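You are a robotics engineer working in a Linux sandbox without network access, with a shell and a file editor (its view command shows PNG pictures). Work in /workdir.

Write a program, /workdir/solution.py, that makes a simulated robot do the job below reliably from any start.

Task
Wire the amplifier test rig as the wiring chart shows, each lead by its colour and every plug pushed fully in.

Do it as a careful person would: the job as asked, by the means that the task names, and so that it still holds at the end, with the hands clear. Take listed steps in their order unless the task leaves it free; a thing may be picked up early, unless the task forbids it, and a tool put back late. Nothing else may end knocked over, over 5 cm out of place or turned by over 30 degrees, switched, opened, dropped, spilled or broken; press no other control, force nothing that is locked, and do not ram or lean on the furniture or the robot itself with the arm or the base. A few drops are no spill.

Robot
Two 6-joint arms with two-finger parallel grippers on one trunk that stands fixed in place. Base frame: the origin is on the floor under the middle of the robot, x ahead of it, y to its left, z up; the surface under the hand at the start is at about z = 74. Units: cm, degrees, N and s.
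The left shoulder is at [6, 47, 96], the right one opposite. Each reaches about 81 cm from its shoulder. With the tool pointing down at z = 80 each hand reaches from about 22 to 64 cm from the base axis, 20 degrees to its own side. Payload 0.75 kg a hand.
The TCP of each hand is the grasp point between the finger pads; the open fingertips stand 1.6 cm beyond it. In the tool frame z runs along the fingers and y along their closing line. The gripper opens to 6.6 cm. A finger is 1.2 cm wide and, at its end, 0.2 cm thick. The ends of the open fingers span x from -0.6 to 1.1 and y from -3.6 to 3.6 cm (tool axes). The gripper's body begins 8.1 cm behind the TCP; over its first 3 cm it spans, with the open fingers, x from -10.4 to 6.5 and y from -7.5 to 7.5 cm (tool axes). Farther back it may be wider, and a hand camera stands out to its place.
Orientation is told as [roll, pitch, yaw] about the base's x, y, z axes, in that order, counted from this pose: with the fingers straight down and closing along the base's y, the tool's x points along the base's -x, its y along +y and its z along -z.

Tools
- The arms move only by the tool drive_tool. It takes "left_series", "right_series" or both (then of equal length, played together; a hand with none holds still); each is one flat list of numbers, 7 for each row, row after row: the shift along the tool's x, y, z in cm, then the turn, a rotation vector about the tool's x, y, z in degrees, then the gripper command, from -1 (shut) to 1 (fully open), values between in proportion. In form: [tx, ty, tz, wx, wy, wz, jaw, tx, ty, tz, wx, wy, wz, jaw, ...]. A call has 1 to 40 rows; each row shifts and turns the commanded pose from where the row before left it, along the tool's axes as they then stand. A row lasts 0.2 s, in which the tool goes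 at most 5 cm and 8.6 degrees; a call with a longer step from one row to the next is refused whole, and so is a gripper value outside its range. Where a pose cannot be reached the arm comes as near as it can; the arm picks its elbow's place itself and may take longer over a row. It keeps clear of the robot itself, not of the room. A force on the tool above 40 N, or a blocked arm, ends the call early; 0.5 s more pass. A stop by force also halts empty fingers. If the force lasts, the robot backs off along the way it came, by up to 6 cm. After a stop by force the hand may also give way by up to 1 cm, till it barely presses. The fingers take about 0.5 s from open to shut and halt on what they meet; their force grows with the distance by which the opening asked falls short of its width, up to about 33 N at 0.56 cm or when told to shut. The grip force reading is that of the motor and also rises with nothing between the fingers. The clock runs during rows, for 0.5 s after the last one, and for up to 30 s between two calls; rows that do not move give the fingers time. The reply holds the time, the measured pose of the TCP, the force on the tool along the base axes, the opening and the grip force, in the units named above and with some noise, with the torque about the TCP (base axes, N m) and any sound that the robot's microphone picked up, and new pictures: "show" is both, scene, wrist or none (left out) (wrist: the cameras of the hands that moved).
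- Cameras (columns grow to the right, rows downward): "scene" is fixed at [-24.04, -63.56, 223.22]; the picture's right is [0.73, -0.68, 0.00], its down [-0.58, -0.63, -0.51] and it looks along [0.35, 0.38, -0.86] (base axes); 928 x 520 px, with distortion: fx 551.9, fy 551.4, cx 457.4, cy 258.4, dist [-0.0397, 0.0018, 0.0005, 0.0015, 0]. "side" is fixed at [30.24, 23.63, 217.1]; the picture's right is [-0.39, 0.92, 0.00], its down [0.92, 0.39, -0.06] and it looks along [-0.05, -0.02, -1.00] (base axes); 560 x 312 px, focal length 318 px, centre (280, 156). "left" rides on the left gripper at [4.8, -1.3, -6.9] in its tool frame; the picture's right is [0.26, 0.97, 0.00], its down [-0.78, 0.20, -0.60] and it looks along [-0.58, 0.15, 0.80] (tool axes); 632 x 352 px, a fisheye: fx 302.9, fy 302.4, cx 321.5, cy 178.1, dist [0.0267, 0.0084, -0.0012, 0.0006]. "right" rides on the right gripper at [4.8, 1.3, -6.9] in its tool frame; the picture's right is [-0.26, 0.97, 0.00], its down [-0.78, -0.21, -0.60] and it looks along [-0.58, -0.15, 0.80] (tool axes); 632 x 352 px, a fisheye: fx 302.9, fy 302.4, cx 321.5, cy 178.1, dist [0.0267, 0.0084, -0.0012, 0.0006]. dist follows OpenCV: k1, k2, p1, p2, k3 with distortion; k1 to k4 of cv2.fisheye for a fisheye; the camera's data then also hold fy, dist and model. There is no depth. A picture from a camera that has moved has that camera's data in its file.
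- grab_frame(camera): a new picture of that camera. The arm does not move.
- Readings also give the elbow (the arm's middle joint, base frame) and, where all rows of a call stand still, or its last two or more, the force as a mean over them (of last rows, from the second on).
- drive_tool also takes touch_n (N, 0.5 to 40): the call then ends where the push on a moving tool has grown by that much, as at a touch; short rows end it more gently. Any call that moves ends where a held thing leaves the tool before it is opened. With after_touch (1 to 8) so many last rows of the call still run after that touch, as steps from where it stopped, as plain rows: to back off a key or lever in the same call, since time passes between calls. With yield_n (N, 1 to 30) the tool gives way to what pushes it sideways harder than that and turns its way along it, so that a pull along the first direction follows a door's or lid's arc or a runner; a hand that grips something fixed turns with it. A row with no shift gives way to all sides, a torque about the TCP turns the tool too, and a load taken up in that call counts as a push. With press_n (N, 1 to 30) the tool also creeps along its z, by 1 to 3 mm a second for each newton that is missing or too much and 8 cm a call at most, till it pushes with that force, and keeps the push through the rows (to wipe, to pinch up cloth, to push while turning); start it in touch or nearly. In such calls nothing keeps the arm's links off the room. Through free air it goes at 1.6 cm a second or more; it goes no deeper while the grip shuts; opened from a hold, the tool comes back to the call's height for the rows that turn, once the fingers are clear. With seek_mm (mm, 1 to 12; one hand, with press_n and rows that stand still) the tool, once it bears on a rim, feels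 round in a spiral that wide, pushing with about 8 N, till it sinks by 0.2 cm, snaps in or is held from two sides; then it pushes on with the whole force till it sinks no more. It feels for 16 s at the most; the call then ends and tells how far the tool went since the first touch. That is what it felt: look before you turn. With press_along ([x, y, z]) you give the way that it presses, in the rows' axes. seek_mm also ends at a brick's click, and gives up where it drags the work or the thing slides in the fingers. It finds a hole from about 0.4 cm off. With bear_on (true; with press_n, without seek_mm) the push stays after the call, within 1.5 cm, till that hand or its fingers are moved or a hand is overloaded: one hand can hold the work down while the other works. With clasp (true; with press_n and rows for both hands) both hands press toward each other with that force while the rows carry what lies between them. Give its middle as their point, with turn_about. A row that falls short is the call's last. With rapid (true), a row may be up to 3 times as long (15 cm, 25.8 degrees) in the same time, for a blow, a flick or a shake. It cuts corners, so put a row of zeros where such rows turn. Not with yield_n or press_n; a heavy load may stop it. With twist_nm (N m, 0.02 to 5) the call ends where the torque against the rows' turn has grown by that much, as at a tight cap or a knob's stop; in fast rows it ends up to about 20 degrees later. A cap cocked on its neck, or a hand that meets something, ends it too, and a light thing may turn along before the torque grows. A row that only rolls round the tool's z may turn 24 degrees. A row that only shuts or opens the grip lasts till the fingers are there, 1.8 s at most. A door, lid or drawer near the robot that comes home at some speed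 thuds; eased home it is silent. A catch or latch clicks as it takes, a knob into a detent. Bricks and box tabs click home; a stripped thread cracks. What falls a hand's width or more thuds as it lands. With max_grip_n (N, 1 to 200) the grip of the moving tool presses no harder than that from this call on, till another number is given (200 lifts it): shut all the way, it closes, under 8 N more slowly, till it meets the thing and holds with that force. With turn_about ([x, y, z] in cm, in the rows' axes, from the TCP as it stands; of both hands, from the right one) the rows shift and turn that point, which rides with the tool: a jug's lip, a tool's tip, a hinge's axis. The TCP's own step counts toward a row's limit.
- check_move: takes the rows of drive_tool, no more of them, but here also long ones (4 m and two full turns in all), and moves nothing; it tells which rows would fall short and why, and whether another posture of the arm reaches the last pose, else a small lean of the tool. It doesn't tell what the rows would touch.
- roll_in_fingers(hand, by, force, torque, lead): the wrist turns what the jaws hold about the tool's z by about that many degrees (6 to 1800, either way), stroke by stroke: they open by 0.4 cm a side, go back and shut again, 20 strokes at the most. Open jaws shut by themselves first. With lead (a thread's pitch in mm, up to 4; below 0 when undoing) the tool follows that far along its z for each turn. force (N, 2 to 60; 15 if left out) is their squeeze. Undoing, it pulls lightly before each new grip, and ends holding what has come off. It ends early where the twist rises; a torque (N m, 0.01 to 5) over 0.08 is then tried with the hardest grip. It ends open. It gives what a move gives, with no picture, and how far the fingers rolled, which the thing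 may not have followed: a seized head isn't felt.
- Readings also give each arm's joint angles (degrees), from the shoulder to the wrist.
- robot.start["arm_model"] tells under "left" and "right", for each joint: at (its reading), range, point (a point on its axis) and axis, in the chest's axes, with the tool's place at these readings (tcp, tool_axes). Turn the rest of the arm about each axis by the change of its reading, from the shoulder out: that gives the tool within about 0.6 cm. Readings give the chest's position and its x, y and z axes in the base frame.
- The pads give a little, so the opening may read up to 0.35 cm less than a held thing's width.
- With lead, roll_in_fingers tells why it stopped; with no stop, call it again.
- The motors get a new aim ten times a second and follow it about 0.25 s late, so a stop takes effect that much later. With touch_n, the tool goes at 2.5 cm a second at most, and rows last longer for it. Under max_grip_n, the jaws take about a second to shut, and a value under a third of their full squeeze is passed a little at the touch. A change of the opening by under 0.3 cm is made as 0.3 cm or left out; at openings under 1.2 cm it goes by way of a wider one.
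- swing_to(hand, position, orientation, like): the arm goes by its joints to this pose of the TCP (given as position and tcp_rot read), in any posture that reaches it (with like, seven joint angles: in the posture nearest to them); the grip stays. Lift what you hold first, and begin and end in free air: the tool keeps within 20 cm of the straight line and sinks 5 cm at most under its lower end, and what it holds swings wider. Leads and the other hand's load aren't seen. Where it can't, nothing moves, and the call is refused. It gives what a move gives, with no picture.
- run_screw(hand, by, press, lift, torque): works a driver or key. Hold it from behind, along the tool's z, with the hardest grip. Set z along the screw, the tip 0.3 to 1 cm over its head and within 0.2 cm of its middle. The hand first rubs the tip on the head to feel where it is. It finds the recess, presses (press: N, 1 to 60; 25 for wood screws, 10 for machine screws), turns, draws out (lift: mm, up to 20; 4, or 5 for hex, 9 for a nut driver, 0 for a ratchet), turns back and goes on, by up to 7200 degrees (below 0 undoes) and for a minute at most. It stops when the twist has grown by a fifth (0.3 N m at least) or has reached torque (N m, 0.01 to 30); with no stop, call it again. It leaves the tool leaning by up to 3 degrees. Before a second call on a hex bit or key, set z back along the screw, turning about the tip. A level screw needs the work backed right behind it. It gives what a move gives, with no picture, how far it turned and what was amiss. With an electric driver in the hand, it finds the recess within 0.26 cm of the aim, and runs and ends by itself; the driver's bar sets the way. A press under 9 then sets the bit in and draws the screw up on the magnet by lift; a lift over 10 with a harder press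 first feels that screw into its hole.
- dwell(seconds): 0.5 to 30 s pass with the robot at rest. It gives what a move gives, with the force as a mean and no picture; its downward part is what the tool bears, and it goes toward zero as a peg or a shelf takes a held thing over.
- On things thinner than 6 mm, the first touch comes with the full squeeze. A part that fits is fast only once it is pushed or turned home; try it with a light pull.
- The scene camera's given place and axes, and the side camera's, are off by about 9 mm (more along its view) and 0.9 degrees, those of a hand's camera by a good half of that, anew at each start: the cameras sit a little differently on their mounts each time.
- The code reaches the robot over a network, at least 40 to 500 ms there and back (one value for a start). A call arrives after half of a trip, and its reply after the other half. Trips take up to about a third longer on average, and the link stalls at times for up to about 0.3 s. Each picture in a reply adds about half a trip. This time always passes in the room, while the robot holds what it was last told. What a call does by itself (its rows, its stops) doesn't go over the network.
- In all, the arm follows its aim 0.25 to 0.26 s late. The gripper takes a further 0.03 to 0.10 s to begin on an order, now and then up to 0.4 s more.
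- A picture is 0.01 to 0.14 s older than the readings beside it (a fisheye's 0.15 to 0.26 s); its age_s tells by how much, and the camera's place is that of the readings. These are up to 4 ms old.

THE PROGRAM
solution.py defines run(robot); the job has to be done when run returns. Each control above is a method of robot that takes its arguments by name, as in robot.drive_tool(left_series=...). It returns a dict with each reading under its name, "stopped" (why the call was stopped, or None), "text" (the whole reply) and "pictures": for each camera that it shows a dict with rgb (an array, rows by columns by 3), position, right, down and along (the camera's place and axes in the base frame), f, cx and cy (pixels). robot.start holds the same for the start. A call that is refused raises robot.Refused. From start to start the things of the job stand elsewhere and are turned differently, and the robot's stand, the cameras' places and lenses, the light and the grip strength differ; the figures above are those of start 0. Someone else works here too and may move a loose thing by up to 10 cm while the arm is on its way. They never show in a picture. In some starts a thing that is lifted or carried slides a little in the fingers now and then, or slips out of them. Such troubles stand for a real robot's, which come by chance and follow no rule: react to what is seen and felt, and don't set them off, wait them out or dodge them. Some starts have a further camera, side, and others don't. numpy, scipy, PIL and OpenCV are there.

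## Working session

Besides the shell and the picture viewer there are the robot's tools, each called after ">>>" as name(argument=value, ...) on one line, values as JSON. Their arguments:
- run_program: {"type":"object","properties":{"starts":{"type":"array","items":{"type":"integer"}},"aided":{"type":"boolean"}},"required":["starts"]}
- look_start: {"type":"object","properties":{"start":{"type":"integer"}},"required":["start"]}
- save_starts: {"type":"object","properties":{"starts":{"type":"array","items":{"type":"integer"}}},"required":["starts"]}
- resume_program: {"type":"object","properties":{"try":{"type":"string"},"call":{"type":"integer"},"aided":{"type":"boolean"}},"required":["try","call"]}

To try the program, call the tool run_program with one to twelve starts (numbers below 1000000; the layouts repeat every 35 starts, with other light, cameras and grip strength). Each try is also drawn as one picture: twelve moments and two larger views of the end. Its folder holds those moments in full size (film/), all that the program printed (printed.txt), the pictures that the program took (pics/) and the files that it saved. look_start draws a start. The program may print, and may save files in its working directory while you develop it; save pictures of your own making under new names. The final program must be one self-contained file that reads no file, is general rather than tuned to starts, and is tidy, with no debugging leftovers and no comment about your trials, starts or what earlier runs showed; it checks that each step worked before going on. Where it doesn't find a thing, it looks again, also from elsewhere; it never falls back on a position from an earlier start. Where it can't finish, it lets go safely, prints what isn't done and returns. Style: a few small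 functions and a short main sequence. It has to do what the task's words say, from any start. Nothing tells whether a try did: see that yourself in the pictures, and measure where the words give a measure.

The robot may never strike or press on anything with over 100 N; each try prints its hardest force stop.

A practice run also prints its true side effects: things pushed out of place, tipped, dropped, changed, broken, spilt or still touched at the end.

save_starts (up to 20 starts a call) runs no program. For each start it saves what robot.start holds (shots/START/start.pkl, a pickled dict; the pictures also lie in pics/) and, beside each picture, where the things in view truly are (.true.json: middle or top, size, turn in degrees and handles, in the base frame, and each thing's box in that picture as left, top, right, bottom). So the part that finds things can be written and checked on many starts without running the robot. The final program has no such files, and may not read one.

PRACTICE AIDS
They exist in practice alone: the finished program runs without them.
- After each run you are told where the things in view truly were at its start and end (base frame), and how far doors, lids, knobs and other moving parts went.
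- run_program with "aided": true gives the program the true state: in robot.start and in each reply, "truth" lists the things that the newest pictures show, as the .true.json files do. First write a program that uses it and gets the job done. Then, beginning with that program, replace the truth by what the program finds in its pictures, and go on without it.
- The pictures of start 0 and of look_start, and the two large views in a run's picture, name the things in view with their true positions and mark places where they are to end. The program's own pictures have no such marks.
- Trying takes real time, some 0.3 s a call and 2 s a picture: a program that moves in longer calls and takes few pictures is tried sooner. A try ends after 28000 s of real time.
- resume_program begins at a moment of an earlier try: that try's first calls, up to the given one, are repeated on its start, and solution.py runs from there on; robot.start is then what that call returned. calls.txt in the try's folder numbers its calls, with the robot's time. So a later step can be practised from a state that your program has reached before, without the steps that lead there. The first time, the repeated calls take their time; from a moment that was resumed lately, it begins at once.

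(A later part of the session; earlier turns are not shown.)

```bash
cd /workdir && cat src/10_geometry.py src/20_edges.py
```

```text
"""Wire the amplifier test rig with two soft arms and their hand cameras.

The rig stands loose and slides before a plug goes home. It is therefore slid to where one hand
can hold it from behind while the other presses the plugs in, and is then put back.
Poses are 4 x 4 matrices, in cm. Rig frame: origin on the table under the middle of the front
faces, x into the sockets, z up. Plug frame: origin at the body's rear shoulder, x to the pin.
"""
from collections import namedtuple
from contextlib import suppress
from itertools import compress, product

import cv2
import numpy as np
from numpy.linalg import inv, norm
from scipy.optimize import least_squares
from scipy.spatial.transform import Rotation

TABLE = 74.0
TIME_LIMIT = 1500
SOCKET_Z = 4.24
SOCKETS = {'supply -': 31.72, 'supply +': 27.31, '10A': 17.99, 'COM': 13.98, 'DC +': 6.55, 'DC -': 2.97,
           'IN': -1.24, 'SPK +': -5.42, 'SPK -': -9.02, 'OUT': -17.22, 'speaker +': -27.48,
           'speaker -': -31.48}
CHART = {'yellow': ('COM', 'DC +'), 'red': ('10A', 'supply +'), 'black': ('supply -', 'DC -'),
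         'green': ('OUT', 'IN'), 'blue': ('speaker +', 'SPK +'), 'white': ('speaker -', 'SPK -')}
# Left side, right side, top, back and colour of each unit on the rig's board.
UNITS = [(35.5, 23.53, 8.16, 10.56, (150, 145, 128)), (20.74, 11.21, 6.18, 10.72, (45, 43, 42)),
         (8.7, -11.19, 6.18, 9.84, (45, 43, 42)), (-13.7, -20.67, 6.14, 10.0, (150, 145, 128)),
         (-23.52, -35.4, 8.14, 10.7, (135, 100, 55))]


class Hitch(Exception):
    """A step that went wrong."""


# ---------------------------------------------------------------- geometry

def unit(v):
    return v / (norm(v, axis=-1, keepdims=True) + 1e-12)


def pose(position=(0, 0, 0), roll=0, pitch=0, yaw=0):
    T = np.eye(4)
    T[:3, :3] = Rotation.from_euler('xyz', [roll, pitch, yaw], degrees=True).as_matrix()
    T[:3, 3] = position
    return T


def hand(position, roll=0, pitch=0, yaw=0):
    """A tool pose, with the angles counted from fingers straight down."""
    return pose(position, roll, pitch, yaw) @ np.diag([-1., 1, -1, 1])


def heading(T):
    return np.degrees(np.arctan2(T[1, 0], T[0, 0]))


def facing(tool):
    """The yaw of a tool that points roughly down."""
    return heading(tool @ pose(yaw=90)) - 90


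def shifted(T, x=0, y=0, z=0):
    return pose((x, y, z)) @ T


def placed(T, points):
    return np.asarray(points, float) @ T[:3, :3].T + T[:3, 3]


def nudged(T, step):
    """T shifted by step[:3] and turned about its own origin by the rotation vector step[3:]."""
    T = T.copy()
    T[:3, :3] = cv2.Rodrigues(step[3:])[0] @ T[:3, :3]
    T[:3, 3] += step[:3]
    return T


def difference(A, B):
    """The step that takes B to A."""
    return np.r_[A[:3, 3] - B[:3, 3], Rotation.from_matrix(A[:3, :3] @ B[:3, :3].T).as_rotvec()]


def level(T, height):
    """T laid flat at that height."""
    return pose((*T[:2, 3], height), yaw=heading(T))


def wrapped(angle):
    return (angle + 180) % 360 - 180


def grid(*axes):
    return np.stack(np.meshgrid(*axes, indexing='ij'), -1)


# ---------------------------------------------------------------- pictures and edge models

def tones(rgb):
    """Log brightness and two log colour differences: their changes do not depend on the light."""
    mix = np.array([[1 / 3, 1 / 3, 1 / 3], [1, 0, -1], [.5, -1, .5]], np.float32)
    return np.log(np.asarray(rgb, np.float32) + 25) @ mix.T


def sample(image, uv):
    maps = uv.astype(np.float32).reshape(-1, uv.shape[-2], 2)
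    return cv2.remap(image, maps, None, cv2.INTER_LINEAR).reshape(*uv.shape[:-1], -1)


class View:
    """A hand camera's picture; `free` marks the pixels that the fingers do not cover."""

    def __init__(self, picture, opening):
        self.lens, self.opening = picture, opening
        self.tones = tones(picture['rgb'])
        self.free = np.pad(np.ones(np.subtract(self.tones.shape[:2], 8), np.float32), 4)

    def pixels(self, points):
        """Fisheye projection of points given in the camera's frame."""
        radius = np.hypot(points[..., 0], points[..., 1]) + 1e-9
        angle, k = np.arctan2(radius, points[..., 2]), self.lens['dist']
        scale = angle * np.polyval([*k[::-1], 1], angle * angle) / radius
        return (points[..., :2] * scale[..., None] * (self.lens['f'], self.lens['fy'])
                + (self.lens['cx'], self.lens['cy']))

    def slopes(self, blur):
        smooth = cv2.GaussianBlur(self.tones, (0, 0), blur)
        return [cv2.Sobel(smooth, -1, *axis, scale=1 / 8) * self.free[..., None]
                for axis in ((1, 0), (0, 1))]

    def cover(self, corners):
        """Mark the convex body with these corners (camera frame) as hiding what lies behind it."""
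        mixes = np.concatenate([corners * s + corners[:, None] * (1 - s) for s in (0, .25, .5)])
        outline = cv2.convexHull(self.pixels(mixes.reshape(-1, 3)).astype(np.int32))
        cv2.fillPoly(self.free, [outline], 0)
        cv2.polylines(self.free, [outline], True, 0, 5)

    def cover_fingers(self, mount):
        tip = [(-.17, 0, 1.6), (.78, 0, 1.6), (.78, .2, 1.6)]
        waist = [(-1.3, .3, -1.3), (1, .4, -2.4), (1.6, 1.9, -2.5)]
        root = [(-4.4, 2, -15), (-1.3, 1, -8.4), (1, 3.9, -3.8), (2.5, 3.1, -4.9), (-6, 4.5, -7.4)]
        for side in (1, -1):
            for part in (tip + waist, waist + root):
                self.cover(placed(inv(mount), np.add(part, (0, self.opening / 2, 0)) * (1, side, 1)))


def line(a, b, outward, change=(0, 0, 0), spacing=.4):
    """Edge samples: point, tangent, outward direction, change of tones outward (0: unknown)."""
    a, b = np.array(a, float), np.array(b, float)
    count = max(2, int(norm(b - a) / spacing))
    return [[a + (b - a) * (i + .5) / count, unit(b - a), outward, change] for i in range(count)]


def ring(y, radius, change, count=20):
    spokes = [np.array([0, np.cos(a), np.sin(a)]) for a in np.arange(count) * 2 * np.pi / count]
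    return [[(-.05, y, SOCKET_Z) + radius * s, np.cross((1, 0, 0), s), s, change] for s in spokes]


def rig_edges():
    mat, wood, table, rim = tones([(100, 108, 116), (125, 97, 58), (190, 180, 165), (150, 146, 132)])
    red, black, dark, lid, board = tones([(150, 30, 30), (33, 32, 30), (45, 43, 42), (68, 65, 63), (40, 90, 170)])
    edges = line((-.9, 37.55, 1.06), (-.9, -37.55, 1.06), (-1, 0, 0), wood - mat, .6)
    edges += line((-1.22, 38, 0), (-1.22, -38, 0), (-1, 0, -1), table - wood, .6)
    edges += line((.96, 7.77, 6.31), (.96, -10.23, 6.31), (-1, 0, 0), lid - board, .6)
    for side, y in ((1, 7.77), (-1, -10.23)):
        edges += line((-.9, 37.55 * side, 1.06), (3, 37.55 * side, 1.06), (0, side, 0), wood - mat)
        edges += line((.96, y, 6.31), (6, y, 6.31), (0, side, 0), lid - board)
    for left, right, top, back, colour in UNITS:
        edges += line((0, left, 1.06), (0, right, 1.06), (-1, 0, -1), mat - tones(colour))
        edges += line((0, left, top), (0, right, top), (1, 0, 1), tones(np.multiply(colour, 1.5)) - tones(colour))
        edges += line((back, left, top), (back, right, top), (1, 0, 0), spacing=.6)
        for side, y in ((1, left), (-1, right)):
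            edges += line((0, y, 1.06), (0, y, top), (0, side, 0), spacing=.3)
            edges += line((0, y, top), (back, y, top), (0, side, 0), spacing=.8)
    for name, y in SOCKETS.items():
        if name in ('IN', 'OUT'):
            edges += ring(y, .23, (1, 0, 0), 10)
        if name[-1] in '+A':
            edges += ring(y, .68, rim - red)
        elif -12 < y < 20:
            edges += ring(y, .92, dark - rim)
        elif name != 'OUT':
            edges += ring(y, .69, rim - black)
    return np.array(edges)


def finger_edges(opening):
    edges = []
    for side in (1, -1):
        corners = [(-1.476, .354, -2), (-.173, 0, 1.59), (.776, 0, 1.6), (.776, .203, 1.6), (1.31, 1.319, -1)]
        corners = np.add(corners, (0, opening / 2, 0)) * (1, side, 1)
        for i, outward in ((0, (-1, -side, 0)), (1, (0, -side, 1)), (3, (1, side, 1))):
            edges += line(corners[i], corners[i + 1], outward, (1, 0, 0), .09)
    return np.array(edges)


RIG_EDGES = rig_edges()
Fit = namedtuple('Fit', 'score matched visible to_camera pivot certainty')


def project_edges(view, edges, to_camera):
    """Pixels and picture normals of edge samples."""
    uv, along, outward = (view.pixels(placed(to_camera, edges[:, 0] + offset))
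                          for offset in (0, .01 * edges[:, 1], .01 * edges[:, 2]))
    normal = unit(along - uv)[:, ::-1] * (1, -1)
    return uv, normal * np.sign(((outward - uv) * normal).sum(1, keepdims=True))


def edge_response(slopes, uv, normal, change):
    """Contrast across each edge sample at the pixels uv, and its likeness (0..1) to that edge."""
    gx, gy = sample(slopes[0], uv), sample(slopes[1], uv)
    across = gx * normal[:, None, :1] + gy * normal[:, None, 1:]
    size = np.sqrt((gx ** 2 + gy ** 2).sum(-1)) + 1e-9
    contrast = np.where(change.any(1)[:, None], (across * unit(change)[:, None]).sum(-1), norm(across, axis=-1))
    return contrast, np.clip(contrast / size, 0, 1) ** 4 * size / (size + .02)


def edge_offsets(slopes, uv, normal, change, reach):
    """Distance along the normal to the best matching picture edge, and that match's quality."""
    steps = np.arange(-reach - 1, reach + 1.01, .5)
    contrast, like = edge_response(slopes, uv[:, None] + steps[:, None] * normal[:, None], normal, change)
    before, here, after = contrast[:, :-2], contrast[:, 1:-1], contrast[:, 2:]
    merit = ((here > before) & (here >= after) & (here > .012)) * like[:, 1:-1]
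    best = np.arange(len(uv)), (merit * np.exp(-.5 * (steps[1:-1] / reach) ** 2)).argmax(1)
    bend = np.minimum(before[best] - 2 * here[best] + after[best], -1e-9)
    offset = steps[1:-1][best[1]] + np.clip((before[best] - after[best]) / bend, -1, 1) / 4
    return offset, np.where(merit[best] > .3, merit[best], 0)


def refine(view, slopes, edges, to_camera, guess, spread, pivot, reaches=(9, 6, 4, 3, 2, 2)):
    """Slide a model onto the picture's edges, held near the guess (both: model to camera)."""
    pivot = pose(pivot)
    prior = 1 / np.r_[spread[:3], np.radians(spread[3:])] ** 2
    for reach in reaches:
        uv, normal = project_edges(view, edges, to_camera)
        offset, quality = edge_offsets(slopes, uv, normal, edges[:, 3], reach)
        pull = np.stack([((view.pixels(placed(to_camera, edges[:, 0] + 1e-3 * e)) - uv) * normal).sum(1)
                         for e in np.eye(3)], 1) / 1e-3
        J = np.c_[pull, np.cross(edges[:, 0] - pivot[:3, 3], pull)]
        drift, step = difference(inv(guess) @ to_camera @ pivot, pivot), np.zeros(6)
        for tolerance in (1, .6, .35, .35):
            weight = quality / (1 + ((offset - J @ step) / (reach * tolerance)) ** 2) ** 2
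            certainty = J.T @ (J * weight[:, None]) / 4
            step = np.linalg.solve(certainty + np.diag(prior), J.T @ (weight * offset) / 4 - prior * drift)
        to_camera = to_camera @ nudged(pivot, step) @ inv(pivot)
    score = weight.sum() - prior @ (drift + step) ** 2 / 2
    return Fit(score, weight, sample(view.free, uv)[:, 0], to_camera, pivot, certainty)


def share(fit):
    """How much of the model's visible edges was found in the picture."""
    return fit.matched.sum() / max(fit.visible.sum(), 60)


def fit_model(view, edges, guess, span, spread, yaws=(0,)):
    """The model's best fit within shifts of `span` round the guess."""
    distance = norm(placed(guess, edges[:, 0]), axis=1)
    edges, cell = edges[distance < distance.min() + 30], np.percentile(distance, 15) / 60
    shifts = grid(*[np.linspace(-s, s, 2 * round(s / cell / k) + 1) * (s > cell * k / 2)
                    for s, k in zip(span, (1, 1, 2))]).reshape(-1, 3)
    coarse, few, trials = view.slopes(3), edges[::1 + len(edges) // 250], []
    for yaw in yaws:
        turned = guess @ pose(yaw=yaw)
        normal = project_edges(view, few, turned)[1]
        merit = np.concatenate([
            edge_response(coarse, view.pixels(placed(turned, few[:, :1] + part)), normal, few[:, 3])[1].sum(0)
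            for part in np.array_split(shifts, 1 + len(shifts) // 500)])
        for _ in range(6):
            best = merit.argmax()
            trials.append((merit[best], turned @ pose(shifts[best])))
            merit[norm(shifts - shifts[best], axis=1) < 3.1 * cell] = -1
    fine = view.slopes(1)
    starts = [guess] + [T for _, T in sorted(trials, key=lambda t: -t[0])[:7]]
    pivot = placed(inv(guess), (0, 0, 12))
    return max((refine(view, fine, edges, T, guess, spread, pivot) for T in starts), key=lambda fit: fit.score)
```

```bash
cd /workdir && cat src/30_plugs.py src/40_arms.py
```

```text
# ---------------------------------------------------------------- finding plugs

PIXEL, RADIUS = .1, .55
# Tones of each lead and of a gilt pin against the table top.
LOOKS = {'black': (-.95, -.04, .02), 'red': (-.58, .8, .4), 'yellow': (-.27, .92, -.33),
         'green': (-.53, -.13, -.41), 'blue': (-.45, -.8, .06), 'white': (.18, -.03, 0), 'pin': (-.3, .25, -.08)}
Plug = namedtuple('Plug', 'score colour pose')


def patch(xs, ys):
    """Points that fill the range xs at the distances ys on both sides of a plug's axis."""
    return grid(np.arange(xs[0], xs[1] + .01, .15), np.r_[ys, np.negative(ys)]).reshape(-1, 2)


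BODY, TAIL, PIN = patch((.08, 2.7), (.1, .3, .45)), patch((-1.2, -.15), (.05,)), patch((3, 4.1), (.05,))
BESIDE, JAWS = patch((0, 2.7), (.7, .9, 1.1)), patch((.3, 2.1), (.85, 1.1, 1.35))
ENDS = np.r_[patch((2.85, 3.5), (.3, .45)), patch((-.75, -.15), (.5, .65)), patch((4.6, 5), (.1,))]
CABLE, BEYOND = patch((-3.2, -2.6), (0,)), patch((5.3, 5.9), (0,))


def likeness(contrast, colour):
    """How much (0..1) each pixel's contrast with the table is that of the colour."""
    weights = (1, 1.5, 2) if colour in ('black', 'white') else (.35, 1, 1.5)
    look, contrast = np.multiply(LOOKS[colour], weights), contrast * weights
    if colour == 'white':
        contrast[..., 0] = cv2.morphologyEx(cv2.GaussianBlur(contrast[..., 0], (0, 0), 1), cv2.MORPH_TOPHAT,
                                            cv2.getStructuringElement(cv2.MORPH_ELLIPSE, (17, 17))) * .8
    along = contrast @ unit(look)
    across = norm(contrast - along[..., None] * unit(look), axis=-1)
    return (np.clip(along / norm(look) * 2.5 - .8, 0, 1)
            * np.clip(2 - across / (.05 + .25 * np.abs(along)), 0, 1)).astype(np.float32)


def table_contrast(view, corner, size):
    """The picture redrawn at the height of a lying plug's axis, as contrast with the table round about."""
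    axes = [c + np.arange(0, s, PIXEL) for c, s in zip(corner, size)]
    points = placed(inv(view.camera), grid(*axes, [TABLE + RADIUS])[:, :, 0])
    uv = view.pixels(points)
    image, seen = sample(view.tones, uv), (sample(view.free, uv)[..., 0] > .9) & (norm(points, axis=-1) < 48)
    sparse = np.pad(np.where(seen[..., None], image, np.inf)[3::6, 3::6], ((5, 5), (5, 5), (0, 0)), 'edge')
    windows = np.lib.stride_tricks.sliding_window_view(sparse, (11, 11), (0, 1))
    ranked = np.sort(windows.reshape(*windows.shape[:3], -1))
    rank = (np.isfinite(ranked).sum(-1) * (.6, .5, .5)).astype(int)
    table = np.nan_to_num(np.take_along_axis(ranked, rank[..., None], -1)[..., 0], posinf=0)
    return (image - cv2.resize(table.astype(np.float32), image.shape[1::-1])) * seen[..., None], seen


def spoke(eye, turn):
    """The direction square to a plug's axis that is `turn` away from the eye."""
    angle = np.arctan2(eye[2], eye[1]) + turn
    return np.array([0, np.cos(angle), np.sin(angle)])


def flanks(eye, x0, r0, x1, r1, change=(0, 0, 0), spacing=.2):
    """The two sides of a plug's part, which has the radius r0 at x0 and r1 at x1."""
    outs = [spoke(eye, side * np.arccos(r0 / np.hypot(*eye[1:]))) for side in (1, -1)]
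    return [line((x0, 0, 0) + r0 * out, (x1, 0, 0) + r1 * out, out, change, spacing) for out in outs]


def rim(eye, x, radius, turns, change=(0, 0, 0)):
    spokes = [spoke(eye, turn) for turn in turns]
    return [[(x, 0, 0) + radius * s, np.cross((1, 0, 0), s), (1, 0, 0), change] for s in spokes]


def plug_edges(eye, change):
    """A lying plug's outline as seen from `eye`, in parts: two sides, the front, two pin sides, the tail."""
    turns = np.array([-1.1, -.9, -.7, -.5, .5, .7, .9, 1.1]) + np.pi * (eye[0] > 2.7)
    return [*flanks(eye, 0, .56, 2.7, .56, change), rim(eye, 2.7, .56, turns, change),
            *flanks(eye, 3.1, .2, 4.11, .2), sum(flanks(eye, -1, .22, -.15, .37, change), [])]


def held_edges(eye):
    """The outline of a plug between the fingers."""
    arc = np.linspace(-1, 1, 15)
    return np.concatenate([
        rim(eye, 2.68, .55, arc), rim(eye, 0, .55, arc), rim(eye, -.82, .26, arc[::2]), rim(eye, 4.28, .1, arc[::3]),
        *flanks(eye, .1, .57, 2.6, .57, spacing=.3), *flanks(eye, -.77, .26, -.1, .37, spacing=.12),
        *flanks(eye, 3.6, .2, 4.2, .2, spacing=.15)])


def seen_grip(arm):
    """The tool's pose in the held plug's frame by the newest picture: the plug may have slid or tilted."""
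    view, guess = View(arm.picture, arm.opening), inv(arm.grip @ arm.mount)
    slopes, edges = view.slopes(1), held_edges(inv(guess)[:3, 3])
    starts = [guess @ pose((1.3 + x, 0, z), pitch=pitch) @ pose((-1.3, 0, 0))
              for x, z, pitch in product(np.linspace(-.5, .5, 5), (0, .35), range(-20, 21, 10))]
    fits = (refine(view, slopes, edges, T, guess, (.4, .1, .3, .1, 12, 2), (1.3, 0, 0), (4, 3, 2)) for T in starts)
    return inv(arm.mount @ max(fits, key=lambda fit: fit.score).to_camera)


def fit_plug(view, slopes, colour, guess, spread):
    """The plug's pose near the guess, and how well each part of its outline shows."""
    to_camera = inv(view.camera) @ guess
    parts = plug_edges(inv(to_camera)[:3, 3], np.negative(LOOKS[colour]))
    reach = max(2, 55 / norm(to_camera[:3, 3]))
    fit = refine(view, slopes, np.concatenate(parts), to_camera, to_camera, spread, (1.35, 0, 0), (2 * reach, reach, reach))
    shown = [part.mean() for part in np.split(fit.matched, np.cumsum([len(part) for part in parts])[:-1])]
    return view.camera @ fit.to_camera, np.array(shown)


def coverage(image, points, poses):
    """An image's mean over a plug's points, for plugs with their middles and headings at `poses`."""
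    c, s = np.cos(np.radians(poses[:, 2:])), np.sin(np.radians(poses[:, 2:]))
    x, y = points[:, 0] - 1.35, points[:, 1]
    uv = np.stack([poses[:, 1:2] + s * x + c * y, poses[:, :1] + c * x - s * y], -1) / PIXEL
    return sample(image.astype(np.float32, copy=False), uv).mean((1, 2))


def plug_shapes(own, pin):
    """Score, middle and heading of each plug-shaped patch in the images of lead and pin colour."""
    def best_of(poses):
        poses = poses.reshape(-1, 3)
        merit = sum(weight * coverage(image, points, poses) for weight, image, points in (
            (1, own, BODY), (.3, own, TAIL), (.3, pin, PIN), (-.7, own, BESIDE), (-.5, own, ENDS),
            (.15, widened, CABLE), (-.15, widened, BEYOND)))
        return merit.max() / 1.7, poses[merit.argmax()]

    widened = cv2.dilate(own, cv2.getStructuringElement(cv2.MORPH_ELLIPSE, (11, 11)))
    blobs = cv2.GaussianBlur(own, (0, 0), 4) - cv2.GaussianBlur(own, (0, 0), 14)
    peaks = np.argwhere((blobs > .25) & (blobs == cv2.dilate(blobs, np.ones((11, 11)))))
    coarse, fine = np.linspace(-.75, .75, 7), np.linspace(-.2, .2, 5)
    for peak in sorted(peaks, key=lambda p: -blobs[tuple(p)])[:25]:
        _, rough = best_of(grid(coarse, coarse, np.arange(0, 360, 12)) + (*peak * PIXEL, 0))
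        yield best_of(grid(fine, fine, np.arange(-9, 10, 3)) + rough)


def find_plugs(view, colours, middle, reach, least=.5):
    """Plugs of these colours lying on the table within `reach` of `middle`, the freest first."""
    corner = np.subtract(middle[:2], reach + 4)
    contrast, seen = table_contrast(view, corner, (2 * reach + 8,) * 2)
    slopes, clutter, plugs = view.slopes(.8), norm(contrast, axis=-1) > .3, []
    for colour in colours:
        own = likeness(contrast, colour)
        pin = likeness(contrast, 'pin') if colour != 'green' else np.clip(abs(contrast[..., 0]) * 5, 0, 1)
        pin = pin * (1 - own) if colour in ('yellow', 'green') else pin
        for score, at in plug_shapes(own, pin):
            visible, body, tip, crowded = (coverage(image, points, at[None])[0] for image, points in (
                (seen, np.r_[BODY, PIN]), (own, BODY), (pin, PIN), (clutter, JAWS)))
            if score > least and visible > .9 and body > 1.2 * least and tip > .35:
                guess = pose((*corner + at[:2], TABLE + RADIUS), yaw=at[2]) @ pose((-1.35, 0, 0))
                plug, shown = fit_plug(view, slopes, colour, guess, (.3, .3, .01, .1, .1, 8))
                note('cand', colour, plug[:2, 3], heading(plug), 'score', score, body, tip, crowded, shown)
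                if shown.mean() > .15:
                    plugs.append(Plug(score + shown.mean() - 2 * crowded, colour, level(plug, TABLE + RADIUS)))
    plugs.sort(key=lambda plug: -plug.score)
    middles = [placed(plug.pose, (1.35, 0, 0)) for plug in plugs]
    return [plug for i, plug in enumerate(plugs) if all(norm(middles[i] - better) > 1 for better in middles[:i])]


# ---------------------------------------------------------------- arms

JOINTS = [0, 1, 3, 4, 5, 6]
STIFFNESS = np.array([310, 340, 600, 150, 250, 60]) / np.radians(1)
WRIST_TO_TCP = 18.5


def usual_lag(reach):
    """Where weight and friction leave each joint beside its command, after rising and after falling."""
    return np.radians([[-.25, reach / 70 - 1, -.3, -.5, -.3, -.3], [.25, reach / 24 - .2, .6, .5, .3, .3]])


class Arm:
    """A soft arm. `tool` is the true pose of its TCP: the read joints plus their `offsets`."""

    def __init__(self, robot, side):
        model, chest = robot.start['arm_model'][side], pose(robot.start['chest position'])
        chest[:3, :3] = np.transpose(robot.start['chest axes'])
        self.robot, self.side, self.sign = robot, side, 1 if side == 'left' else -1
        self.zero, self.limits = np.radians(model['at'])[JOINTS], np.radians(model['range'])[JOINTS]
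        self.points = placed(chest, model['point'])[JOINTS]
        self.axes = unit(np.array(model['axis'])[JOINTS] @ chest[:3, :3].T)
        self.rest = chest @ pose(model['tcp'])
        self.rest[:3, :3] = Rotation.from_matrix(chest[:3, :3] @ np.transpose(model['tool_axes'])).as_matrix()
        self.offsets, self.lag, self.trail = np.zeros(6), usual_lag(30), np.zeros(6)
        self.mount, self.other, self.grip, self.jaws = None, None, None, 6.6
        self.adrift, self.braced, self.snapped = True, 0, False
        self.read(robot.start)
        self.command = self.joints

    @property
    def tool(self):
        return self.forward(self.joints + self.offsets)[0]

    def read(self, reply):
        side = self.side
        self.opening, self.picture = reply[side + '_gripper_width'], reply.get('pictures', {}).get(side)
        self.time, self.force = reply['time'], np.array(reply[side + '_ft_force'])
        self.snapped |= 'snap' in (reply.get('heard') or '')
        self.joints = self.solve(hand(reply[side + '_position'], *reply[side + '_tcp_rot']),
                                 np.radians(reply[side + '_joint angles'])[JOINTS])

    def view(self):
        view = View(self.picture, self.opening)
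        view.camera = self.tool @ self.mount
        view.cover_fingers(self.mount)
        return view

    def forward(self, joints):
        """Tool pose and Jacobian at these joint angles."""
        T, axes, points = np.eye(4), [], []
        for axis, point, angle in zip(self.axes, self.points, joints - self.zero):
            axes.append(T[:3, :3] @ axis)
            points.append(placed(T, point))
            step = np.eye(4)
            step[:3, :3] = cv2.Rodrigues(axis * angle)[0]
            step[:3, 3] = point - step[:3, :3] @ point
            T = T @ step
        T = T @ self.rest
        return T, np.c_[np.cross(axes, T[:3, 3] - points), axes].T

    def bearing(self, T):
        return np.degrees(np.arctan2(*(T[:2, 3] - self.points[0, :2])[::-1]))

    def coordinates(self, joints):
        """The tool's position, roll, pitch and yaw; the yaw follows the wrist without wrapping."""
        T, turn = self.forward(joints)[0], np.degrees(joints[0] - joints[5]) * self.axes[0, 2]
        roll, pitch, yaw = Rotation.from_matrix((T @ hand((0, 0, 0)))[:3, :3]).as_euler('xyz', degrees=True)
        return np.r_[T[:3, 3], roll, pitch, turn + wrapped(yaw - turn)]

    def solve(self, T, joints=None):
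        if joints is None:
            bearing, way = self.bearing(T), self.axes[0, 2]
            joints = np.radians([bearing * way, 10, 90, 0, 70, wrapped(bearing - facing(T)) * way])
        weights = np.repeat([1, 20], 3)
        for _ in range(40):
            here, J = self.forward(joints)
            miss, J = difference(T, here) * weights, J * weights[:, None]
            if norm(miss) < 1e-3:
                break
            step = np.linalg.solve(J.T @ J + .05 * np.eye(6), J.T @ miss)
            joints = joints + step * min(1, .3 / abs(step).max())
        return joints

    def reaches(self, T, elbow=35):
        """Whether the arm gets there with its elbow and its wrist still bent."""
        joints = self.solve(T)
        return (norm(difference(T, self.forward(joints)[0])) < .02
                and joints[2] > np.radians(elbow) and joints[4] > np.radians(16) and abs(joints[3]) < np.radians(72)
                and np.all(abs(joints - self.limits.mean(1)) < np.ptp(self.limits, axis=1) / 2 - .05))

    def clears_body(self, T):
        """Whether the robot's own body leaves room for this pose."""
        rows = self.rows(self.solve(shifted(T, x=-.4, z=-.6)) - self.offsets, 4)
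        return 'in reach' in self.robot.check_move(**{self.side + '_series': rows})['text']

    def command_for(self, goal, push):
        """Joint command that brings the tool to rest at the goal, or presses there with the force `push`."""
        joints = self.solve(goal) - self.offsets
        if push is not None:
            return joints - self.trail + self.forward(joints)[1][:3].T @ push / STIFFNESS
        if norm(goal[:3, 3] - self.tool[:3, 3]) > 4:
            self.lag = usual_lag(norm(goal[:2, 3] - self.points[0, :2]))
        joints[3:] = np.where(abs(joints - self.joints) < np.radians(.4), self.joints, joints)[3:]
        here, J = self.forward(joints + self.offsets)
        joints[:3] += np.linalg.lstsq(J[:3, :3], goal[:3, 3] - here[:3, 3], .05)[0]
        way = joints - self.joints
        return joints - np.select([way > 4e-4, way < -4e-4], self.lag, np.clip(self.joints - self.command, *self.lag))

    def learn_lag(self, before):
        lag, way, middle = np.clip(self.trail, *self.lag + [[-.02], [.02]]), self.joints - before, self.lag.mean(0)
        self.lag[0] = np.where((way > 4e-4) & (lag < middle) | (lag < self.lag[0]), lag, self.lag[0])
        self.lag[1] = np.where((way < -4e-4) & (lag > middle) | (lag > self.lag[1]), lag, self.lag[1])

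    def rows(self, command, count, hold=0):
        """Rows that lead straight from the present command to this one."""
        path = np.linspace(self.coordinates(self.command), self.coordinates(command), count + 1)
        poses = [hand(c[:3], *c[3:]) for c in path]
        steps = [difference(inv(a) @ b, np.eye(4)) for a, b in zip(poses, poses[1:])] + [np.zeros(6)] * hold
        return [float(v) for step in steps for v in (*step[:3], *np.degrees(step[3:]), self.jaws / 3.3 - 1)]

    def reset_command(self):
        """After a stop, tell the robot the commanded pose outright, so that later steps count from it."""
        if self.adrift:
            *position, roll, pitch, yaw = map(float, self.coordinates(self.command))
            with suppress(self.robot.Refused):
                self.read(self.robot.swing_to(hand=self.side, position=position, orientation=[roll, pitch, wrapped(yaw)],
                                              like=np.insert(np.degrees(self.command), 2, 0).tolist()))
                self.adrift = False
                note('reset', self.side, np.degrees(self.joints - self.command))

    def go(self, goal, push=None, **options):
        move({self: goal}, {} if push is None else {self: push}, **options)

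    def bear(self, force, boost=(0, 0, 0), **options):
        """Press with this force from where the tool stands; the wrist alone adds `boost`."""
        T, J = self.forward(self.joints)
        torques = J.T @ np.r_[force, np.cross(WRIST_TO_TCP * T[:3, 2], boost)]
        drive({self: self.joints - self.lag.mean(0) + torques / STIFFNESS}, .5, **options)
        note('bear', self.side[0], np.round(force), self.tool[:3, 3], 'F', globals()['force'](self).round())

    def set_jaws(self, width):
        self.jaws = width
        try:
            drive({self: self.command}, hold=3)
        except Hitch:
            drive({self: self.command}, hold=3)

    def look(self):
        drive({self: self.command}, hold=0, look=True)

    def holds(self):
        return self.jaws == 0 and .85 < self.opening < 1.15


def drive(commands, speed=4, hold=1, look=False, batch=16):
    """Take the arms to these joint commands together, in calls of `batch` rows."""
    ways = [arm.coordinates(command) - arm.coordinates(arm.command) for arm, command in commands.items()]
    count = int(max(max(norm(way[:3]) / speed, norm(way[3:]) / 6.5) for way in ways)) + 1
    series = {arm.side + '_series': arm.rows(command, count, hold + look) for arm, command in commands.items()}
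    first, total = next(iter(commands)), count + hold + look
    for rows in np.array_split(np.arange(7 * total).reshape(-1, 7), -(-total // batch)):
        try:
            reply = first.robot.drive_tool(show='wrist' if look and rows[-1, 0] == 7 * total - 7 else 'none',
                                           **{key: numbers[rows[0, 0]:rows[-1, -1] + 1] for key, numbers in series.items()})
        except first.robot.Refused:
            reply = dict(first.robot.dwell(seconds=.5), stopped='refused')
        short = 'out of reach' in reply['text']
        for arm in (first, first.other):
            arm.read(reply)
            eased = arm.braced and arm.force[2] < 5
            if reply['stopped'] or (short if arm in commands else eased):
                note('adrift', arm.side, arm.braced, arm.force)
                arm.command, arm.adrift, arm.braced = arm.joints, True, 0
            if arm in commands:
                arm.braced = 0
        if reply['stopped'] or short:
            raise Hitch('the arm was stopped')
    for arm, command in commands.items():
        arm.command = command


def move(goals, pushes=(), speed=4, **options):
    """Take the tools to these true poses: through free air, or on the same way with `pushes` (N)."""
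    pushes, before = dict(pushes), {arm: arm.joints for arm in goals}
    drive({arm: arm.command_for(goal, pushes.get(arm)) for arm, goal in goals.items()}, speed, **options)
    for arm in goals:
        note('move', arm.side[0], arm.coordinates(arm.joints + arm.offsets).round(1), 'err', difference(arm.tool, goals[arm]) * DEG, 'w', arm.opening, 'F', force(arm).round(), 'lag', np.degrees(arm.joints - arm.command).round(1), 'v', speed, 'P' * (arm in pushes))
        if arm not in pushes:
            arm.trail = arm.joints - arm.command
            if speed < 1:
                arm.learn_lag(before[arm])


def rise(*arms, height=13):
    """Lift the hands that are lower than that over the table."""
    low = {arm: shifted(arm.tool, z=TABLE + height - arm.tool[2, 3]) for arm in arms if arm.tool[2, 3] < TABLE + height - 1.5}
    if low:
        move(low)
    for arm in arms:
        arm.reset_command()


def first_lean(arm, make, leans, elbow=35):
    """The first of the leans with which the arm reaches the pose `make(*lean)`."""
    for lean in leans:
        T = make(*lean)
        if arm.reaches(T, elbow) and (T[0, 3] > 32 or arm.clears_body(T)):
            return lean
    raise Hitch('a place is out of reach')
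```

```bash
cd /workdir && cat src/50_rig.py
```

```text
# ---------------------------------------------------------------- finding the rig

OFFSET_SPREAD = np.radians([.9, .4, .4, 2, 1.5, 1.5])
# Place before the rig and roll, pitch and yaw of the left hand; the right hand mirrors them.
SURVEY = [((-11, 22, 23), 0, -15, 0), ((-10, 26, 19), 0, -10, 35), ((-11, 21, 18), 0, -10, -45),
          ((-15, 17, 12), -15, -25, 0), ((-15, 45, 16), 0, -15, -60), ((-9, 32, 13), 10, -20, 0)]


class Bench:
    """The two arms, the rig's pose and the colour that sits in each socket."""

    def __init__(self, robot):
        self.arms = left, right = Arm(robot, 'left'), Arm(robot, 'right')
        left.other, right.other = right, left
        self.rig, self.home, self.plugged = pose((49, 0, TABLE)), None, {}


def mirrored(arm, position, roll=0, pitch=0, yaw=0):
    return hand(np.multiply(position, (1, arm.sign, 1)), roll * arm.sign, pitch, yaw * arm.sign)


def find_mounts(arms):
    """Find each camera's true place on its hand from the outline of the open fingers."""
    fits = {arm: [] for arm in arms}
    for spot in ((27, 42, 98), (24, 30, 92), (27, 55, 94), (22, 36, 88)):
        move({arm: mirrored(arm, spot, pitch=5) for arm in arms}, look=True)
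        for arm in arms:
            camera = pose(arm.picture['position'])
            camera[:3, :3] = np.transpose([arm.picture[axis] for axis in ('right', 'down', 'along')])
            fits[arm].append(fit_model(View(arm.picture, arm.opening), finger_edges(arm.opening),
                                       inv(camera) @ arm.tool, (1.8, 1.8, 1.8), (.7, .7, .7, .4, .4, .4)))
            arm.mount = inv(max(fits[arm], key=share).to_camera)
            note('mount', arm.side, share(fits[arm][-1]), arm.mount[:3, 3])
        if all(max(map(share, fits[arm])) > .62 for arm in arms):
            return


def fit_rig(view, guess, span, spread):
    yaws = np.linspace(-6, 6, 5) if span[1] > 5 else (0,)
    fit = fit_model(view, RIG_EDGES, inv(view.camera) @ guess, span, spread, yaws)
    note('rigfit', span, fit.score, share(fit), difference(view.camera @ fit.to_camera, guess) * DEG)
    return fit if share(fit) > (.2 if span[1] > 2 else .12) and fit.score > 25 else None


def calibrate(bench, sightings):
    """Find the joint offsets and the rig's pose that explain all sightings (arm, joints, fit)."""
    slack = np.diag(np.repeat([.07, np.radians(.15)], 3) ** 2)
    weights = [inv(np.linalg.cholesky(inv(fit.certainty + 1e-2 * np.eye(6)) + slack)) for *_, fit in sightings]

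    def misfit(x):
        bench.rig, terms = pose(x[:3], yaw=x[3]), [[(x[2] - TABLE) / .03]]
        for arm, offsets in zip(bench.arms, x[4:].reshape(2, 6)):
            arm.offsets = offsets * OFFSET_SPREAD
        for weight, (arm, joints, fit) in zip(weights, sightings):
            seen = arm.forward(joints + arm.offsets)[0] @ arm.mount @ fit.to_camera
            terms.append(weight @ difference(inv(seen) @ bench.rig @ fit.pivot, fit.pivot))
        return np.concatenate(terms + [x[4:]])

    guess = np.r_[bench.rig[:3, 3], heading(bench.rig), *(arm.offsets / OFFSET_SPREAD for arm in bench.arms)]
    misfit(least_squares(misfit, guess, loss='soft_l1', f_scale=2, ftol=1e-5, max_nfev=30).x)
    note('calib', bench.rig[:3, 3], heading(bench.rig), *(np.degrees(a.offsets) for a in bench.arms), 'cost', norm(misfit(np.r_[bench.rig[:3, 3], heading(bench.rig), *(arm.offsets / OFFSET_SPREAD for arm in bench.arms)])) ** 2)


def survey(bench):
    """Look at the rig from several sides, which also shows each arm's joint offsets."""
    rise(*bench.arms)
    find_mounts(bench.arms)
    sightings = []
    for tried, (spot, *angles) in enumerate(SURVEY * 2, 1):
        spot = spot if sightings else (*spot[:2], 23)
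        move({arm: bench.rig @ mirrored(arm, spot, *angles) for arm in bench.arms}, look=True)
        for arm in bench.arms:
            known = sum(seer is arm for seer, *_ in sightings)
            fit = (known and fit_rig(arm.view(), bench.rig, (2.5, 2.5, 1), (2, 2, 2, 4, 4, 4))
                   or fit_rig(arm.view(), bench.rig, (10, 16, 2), (8, 8, 3, 4, 4, 6)))
            if fit:
                sightings.append((arm, arm.joints, fit))
                calibrate(bench, sightings)
        if tried >= len(SURVEY) and all(sum(seer is arm for seer, *_ in sightings) > 3 for arm in bench.arms):
            bench.home = bench.rig
            return
    raise Hitch('the rig was not found')


def sight_rig(bench, arm, span=1.5):
    """The rig's pose as this arm's newest picture shows it."""
    view = arm.view()
    fit = fit_rig(view, bench.rig, (span, span, 0), (span, span, .2, .25, .25, span))
    if not fit:
        raise Hitch('the rig is not in sight')
    bench.rig = level(view.camera @ fit.to_camera @ fit.pivot, TABLE) @ pose(-fit.pivot[:3, 3] * (1, 1, 0))
    return view.camera @ fit.to_camera


def locate_rig(bench, arm):
    """Look at the rig from above its front, and from further places if need be."""
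    rise(*bench.arms)
    arm.jaws = 6.6
    for spot in ((-3, 24, 18), (-11, 26, 23), (4, 16, 24), (-6, 42, 24)):
        arm.go(bench.rig @ mirrored(arm, spot), look=True)
        for span in (2.5, 12):
            with suppress(Hitch):
                return sight_rig(bench, arm, span)
    raise Hitch('the rig is lost from sight')


def park(*arms):
    rise(*arms)
    move({arm: mirrored(arm, (34, 45, 94), pitch=5) for arm in arms})


# ---------------------------------------------------------------- moving and holding the rig

def finger_at(rig, position, pitch, roll):
    """A tool pose at a place in the rig's frame, leaning back and then sideways."""
    return rig @ pose(position, roll=roll) @ hand((0, 0, 0), pitch=pitch)


def ends_of(rig):
    return placed(rig, [(0, 35, 0), (0, -35, 0)])[:, 0]


def contact(bench, arm, out):
    """The tool's pose in the rig's frame with the shut fingers at the back (out = 1) or front of an end unit."""
    def touch(pitch):
        spot = (12, 33.3, 8) if out > 0 else (-.9, 34, 7.6)
        return finger_at(np.eye(4), np.multiply(spot, (1, arm.sign, 1)), pitch, -20 * arm.sign * (out > 0))

    pitches = (-25, -15) if out > 0 else (-28, -20, -10)
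    return touch(*first_lean(arm, lambda pitch: bench.rig @ pose((out, 0, 0)) @ touch(pitch), product(pitches)))


def with_ends(rig, left, right):
    """The rig with the fronts of its ends at these x."""
    return pose(((left + right) / 2, rig[1, 3], TABLE), yaw=np.degrees((right - left) / 70))


def shove(bench, arms, out, goal):
    """Slide the rig to the goal with fingers at the back (out = 1) or front of these arms' end units."""
    def poses(rig, gap=0, up=0):
        return {arm: rig @ pose((gap * out, 0, up)) @ touch for arm, touch in contacts.items()}

    park(*bench.arms)
    contacts, start = {arm: contact(bench, arm, out) for arm in arms}, bench.rig
    for arm in arms:
        arm.jaws = 0
    over_top, clear, speed, push = (-1.2, 1.3, .7, (-5.5, 0, 0)) if out > 0 else (2.2, 2.2, .3, (7, 0, 3))
    for gap, up in ((over_top, 6), (clear, 2.6), (clear, 0)):
        move(poses(start, gap, up))
    move(poses(start, clear - .9), speed=.5)
    with suppress(Hitch):
        for rig in (start, goal):
            move(poses(rig), dict.fromkeys(arms, push), speed=speed, batch=8)
    note('shoved', *(force(arm).round() for arm in arms))
    ways = [arm.tool[0, 3] - poses(start)[arm][0, 3] if arm in arms else 0 for arm in bench.arms]
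    bench.rig = with_ends(start, *ends_of(start) + ways)
    move(poses(bench.rig, clear), speed=1.5)
    move(poses(bench.rig, clear - .3, 6))


def slide_rig(bench, wanted, short=2):
    """Bring the fronts of the rig's ends to these x, or at most `short` nearer, looking after each shove."""
    for _ in range(8):
        ends = ends_of(bench.rig)
        out = 1 if max(ends - wanted) > 2 else -1
        excess = (ends - wanted) * out
        note('slide miss', ends - wanted, bench.rig[1, 3])
        if max(excess) <= (2 if out > 0 else short):
            return
        arms = list(compress(bench.arms, excess > 1))
        with suppress(Hitch):
            shove(bench, arms, out, with_ends(bench.rig, *np.where(excess > 1, wanted, ends)))
        locate_rig(bench, arms[0])
    raise Hitch('the rig could not be moved')


def hook_over(bench, arm, socket):
    """Lay the shut fingers on the rig's back edge, as near to the socket as the arm reaches."""
    def hook(y, back, gap=0, z=6.5):
        return finger_at(bench.rig, (back + 1.5 + gap, y, z), -17, -33 * arm.sign)

    spots = [(y, back) for left, right, _, back, _ in UNITS[1:-1] for y in np.linspace(right + 1, left - 1, 9) - arm.sign * .5
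             if (y - SOCKETS[socket]) * arm.sign > 8]
    y, back = first_lean(arm, hook, sorted(spots, key=lambda spot: spot[0] * arm.sign), elbow=62)
    if norm((arm.tool - hook(y, back))[:3, 3] * (1, .5, 1)) > 1.6:
        rise(arm)
        arm.jaws = 0
        arm.go(shifted(hook(y, back, -1, 13), y=5 * arm.sign))
        arm.go(shifted(hook(y, back, .5, 9), y=arm.sign), speed=2)
        arm.go(hook(y, back, .3), speed=1)
    return hook(y, back)


def brace(bench, arm, socket, more=0):
    """Hold the rig down and toward the robot: the harder the farther from the socket, as the force reading allows."""
    hook = hook_over(bench, arm, socket)
    lever = abs(placed(inv(bench.rig), hook[:3, 3])[1] - SOCKETS[socket])
    way, most = np.array([-.7, 0, -1]), max(np.clip(.75 * lever, 14, 26), arm.braced + more)
    for push in np.arange(max(10, arm.braced + 4), most + 1, 4):
        if arm.braced and norm(arm.force) > 27:
            break
        try:
            arm.bear(push * way)
        except Hitch:
            arm.bear((push - 5) * way)
            arm.braced = push - 5
            break
        arm.braced = push
    note('brace', lever, placed(inv(bench.rig), arm.tool[:3, 3]) - placed(inv(bench.rig), hook[:3, 3]), force(arm).round(), np.degrees(arm.joints[2:5]).round(), arm.braced)
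```

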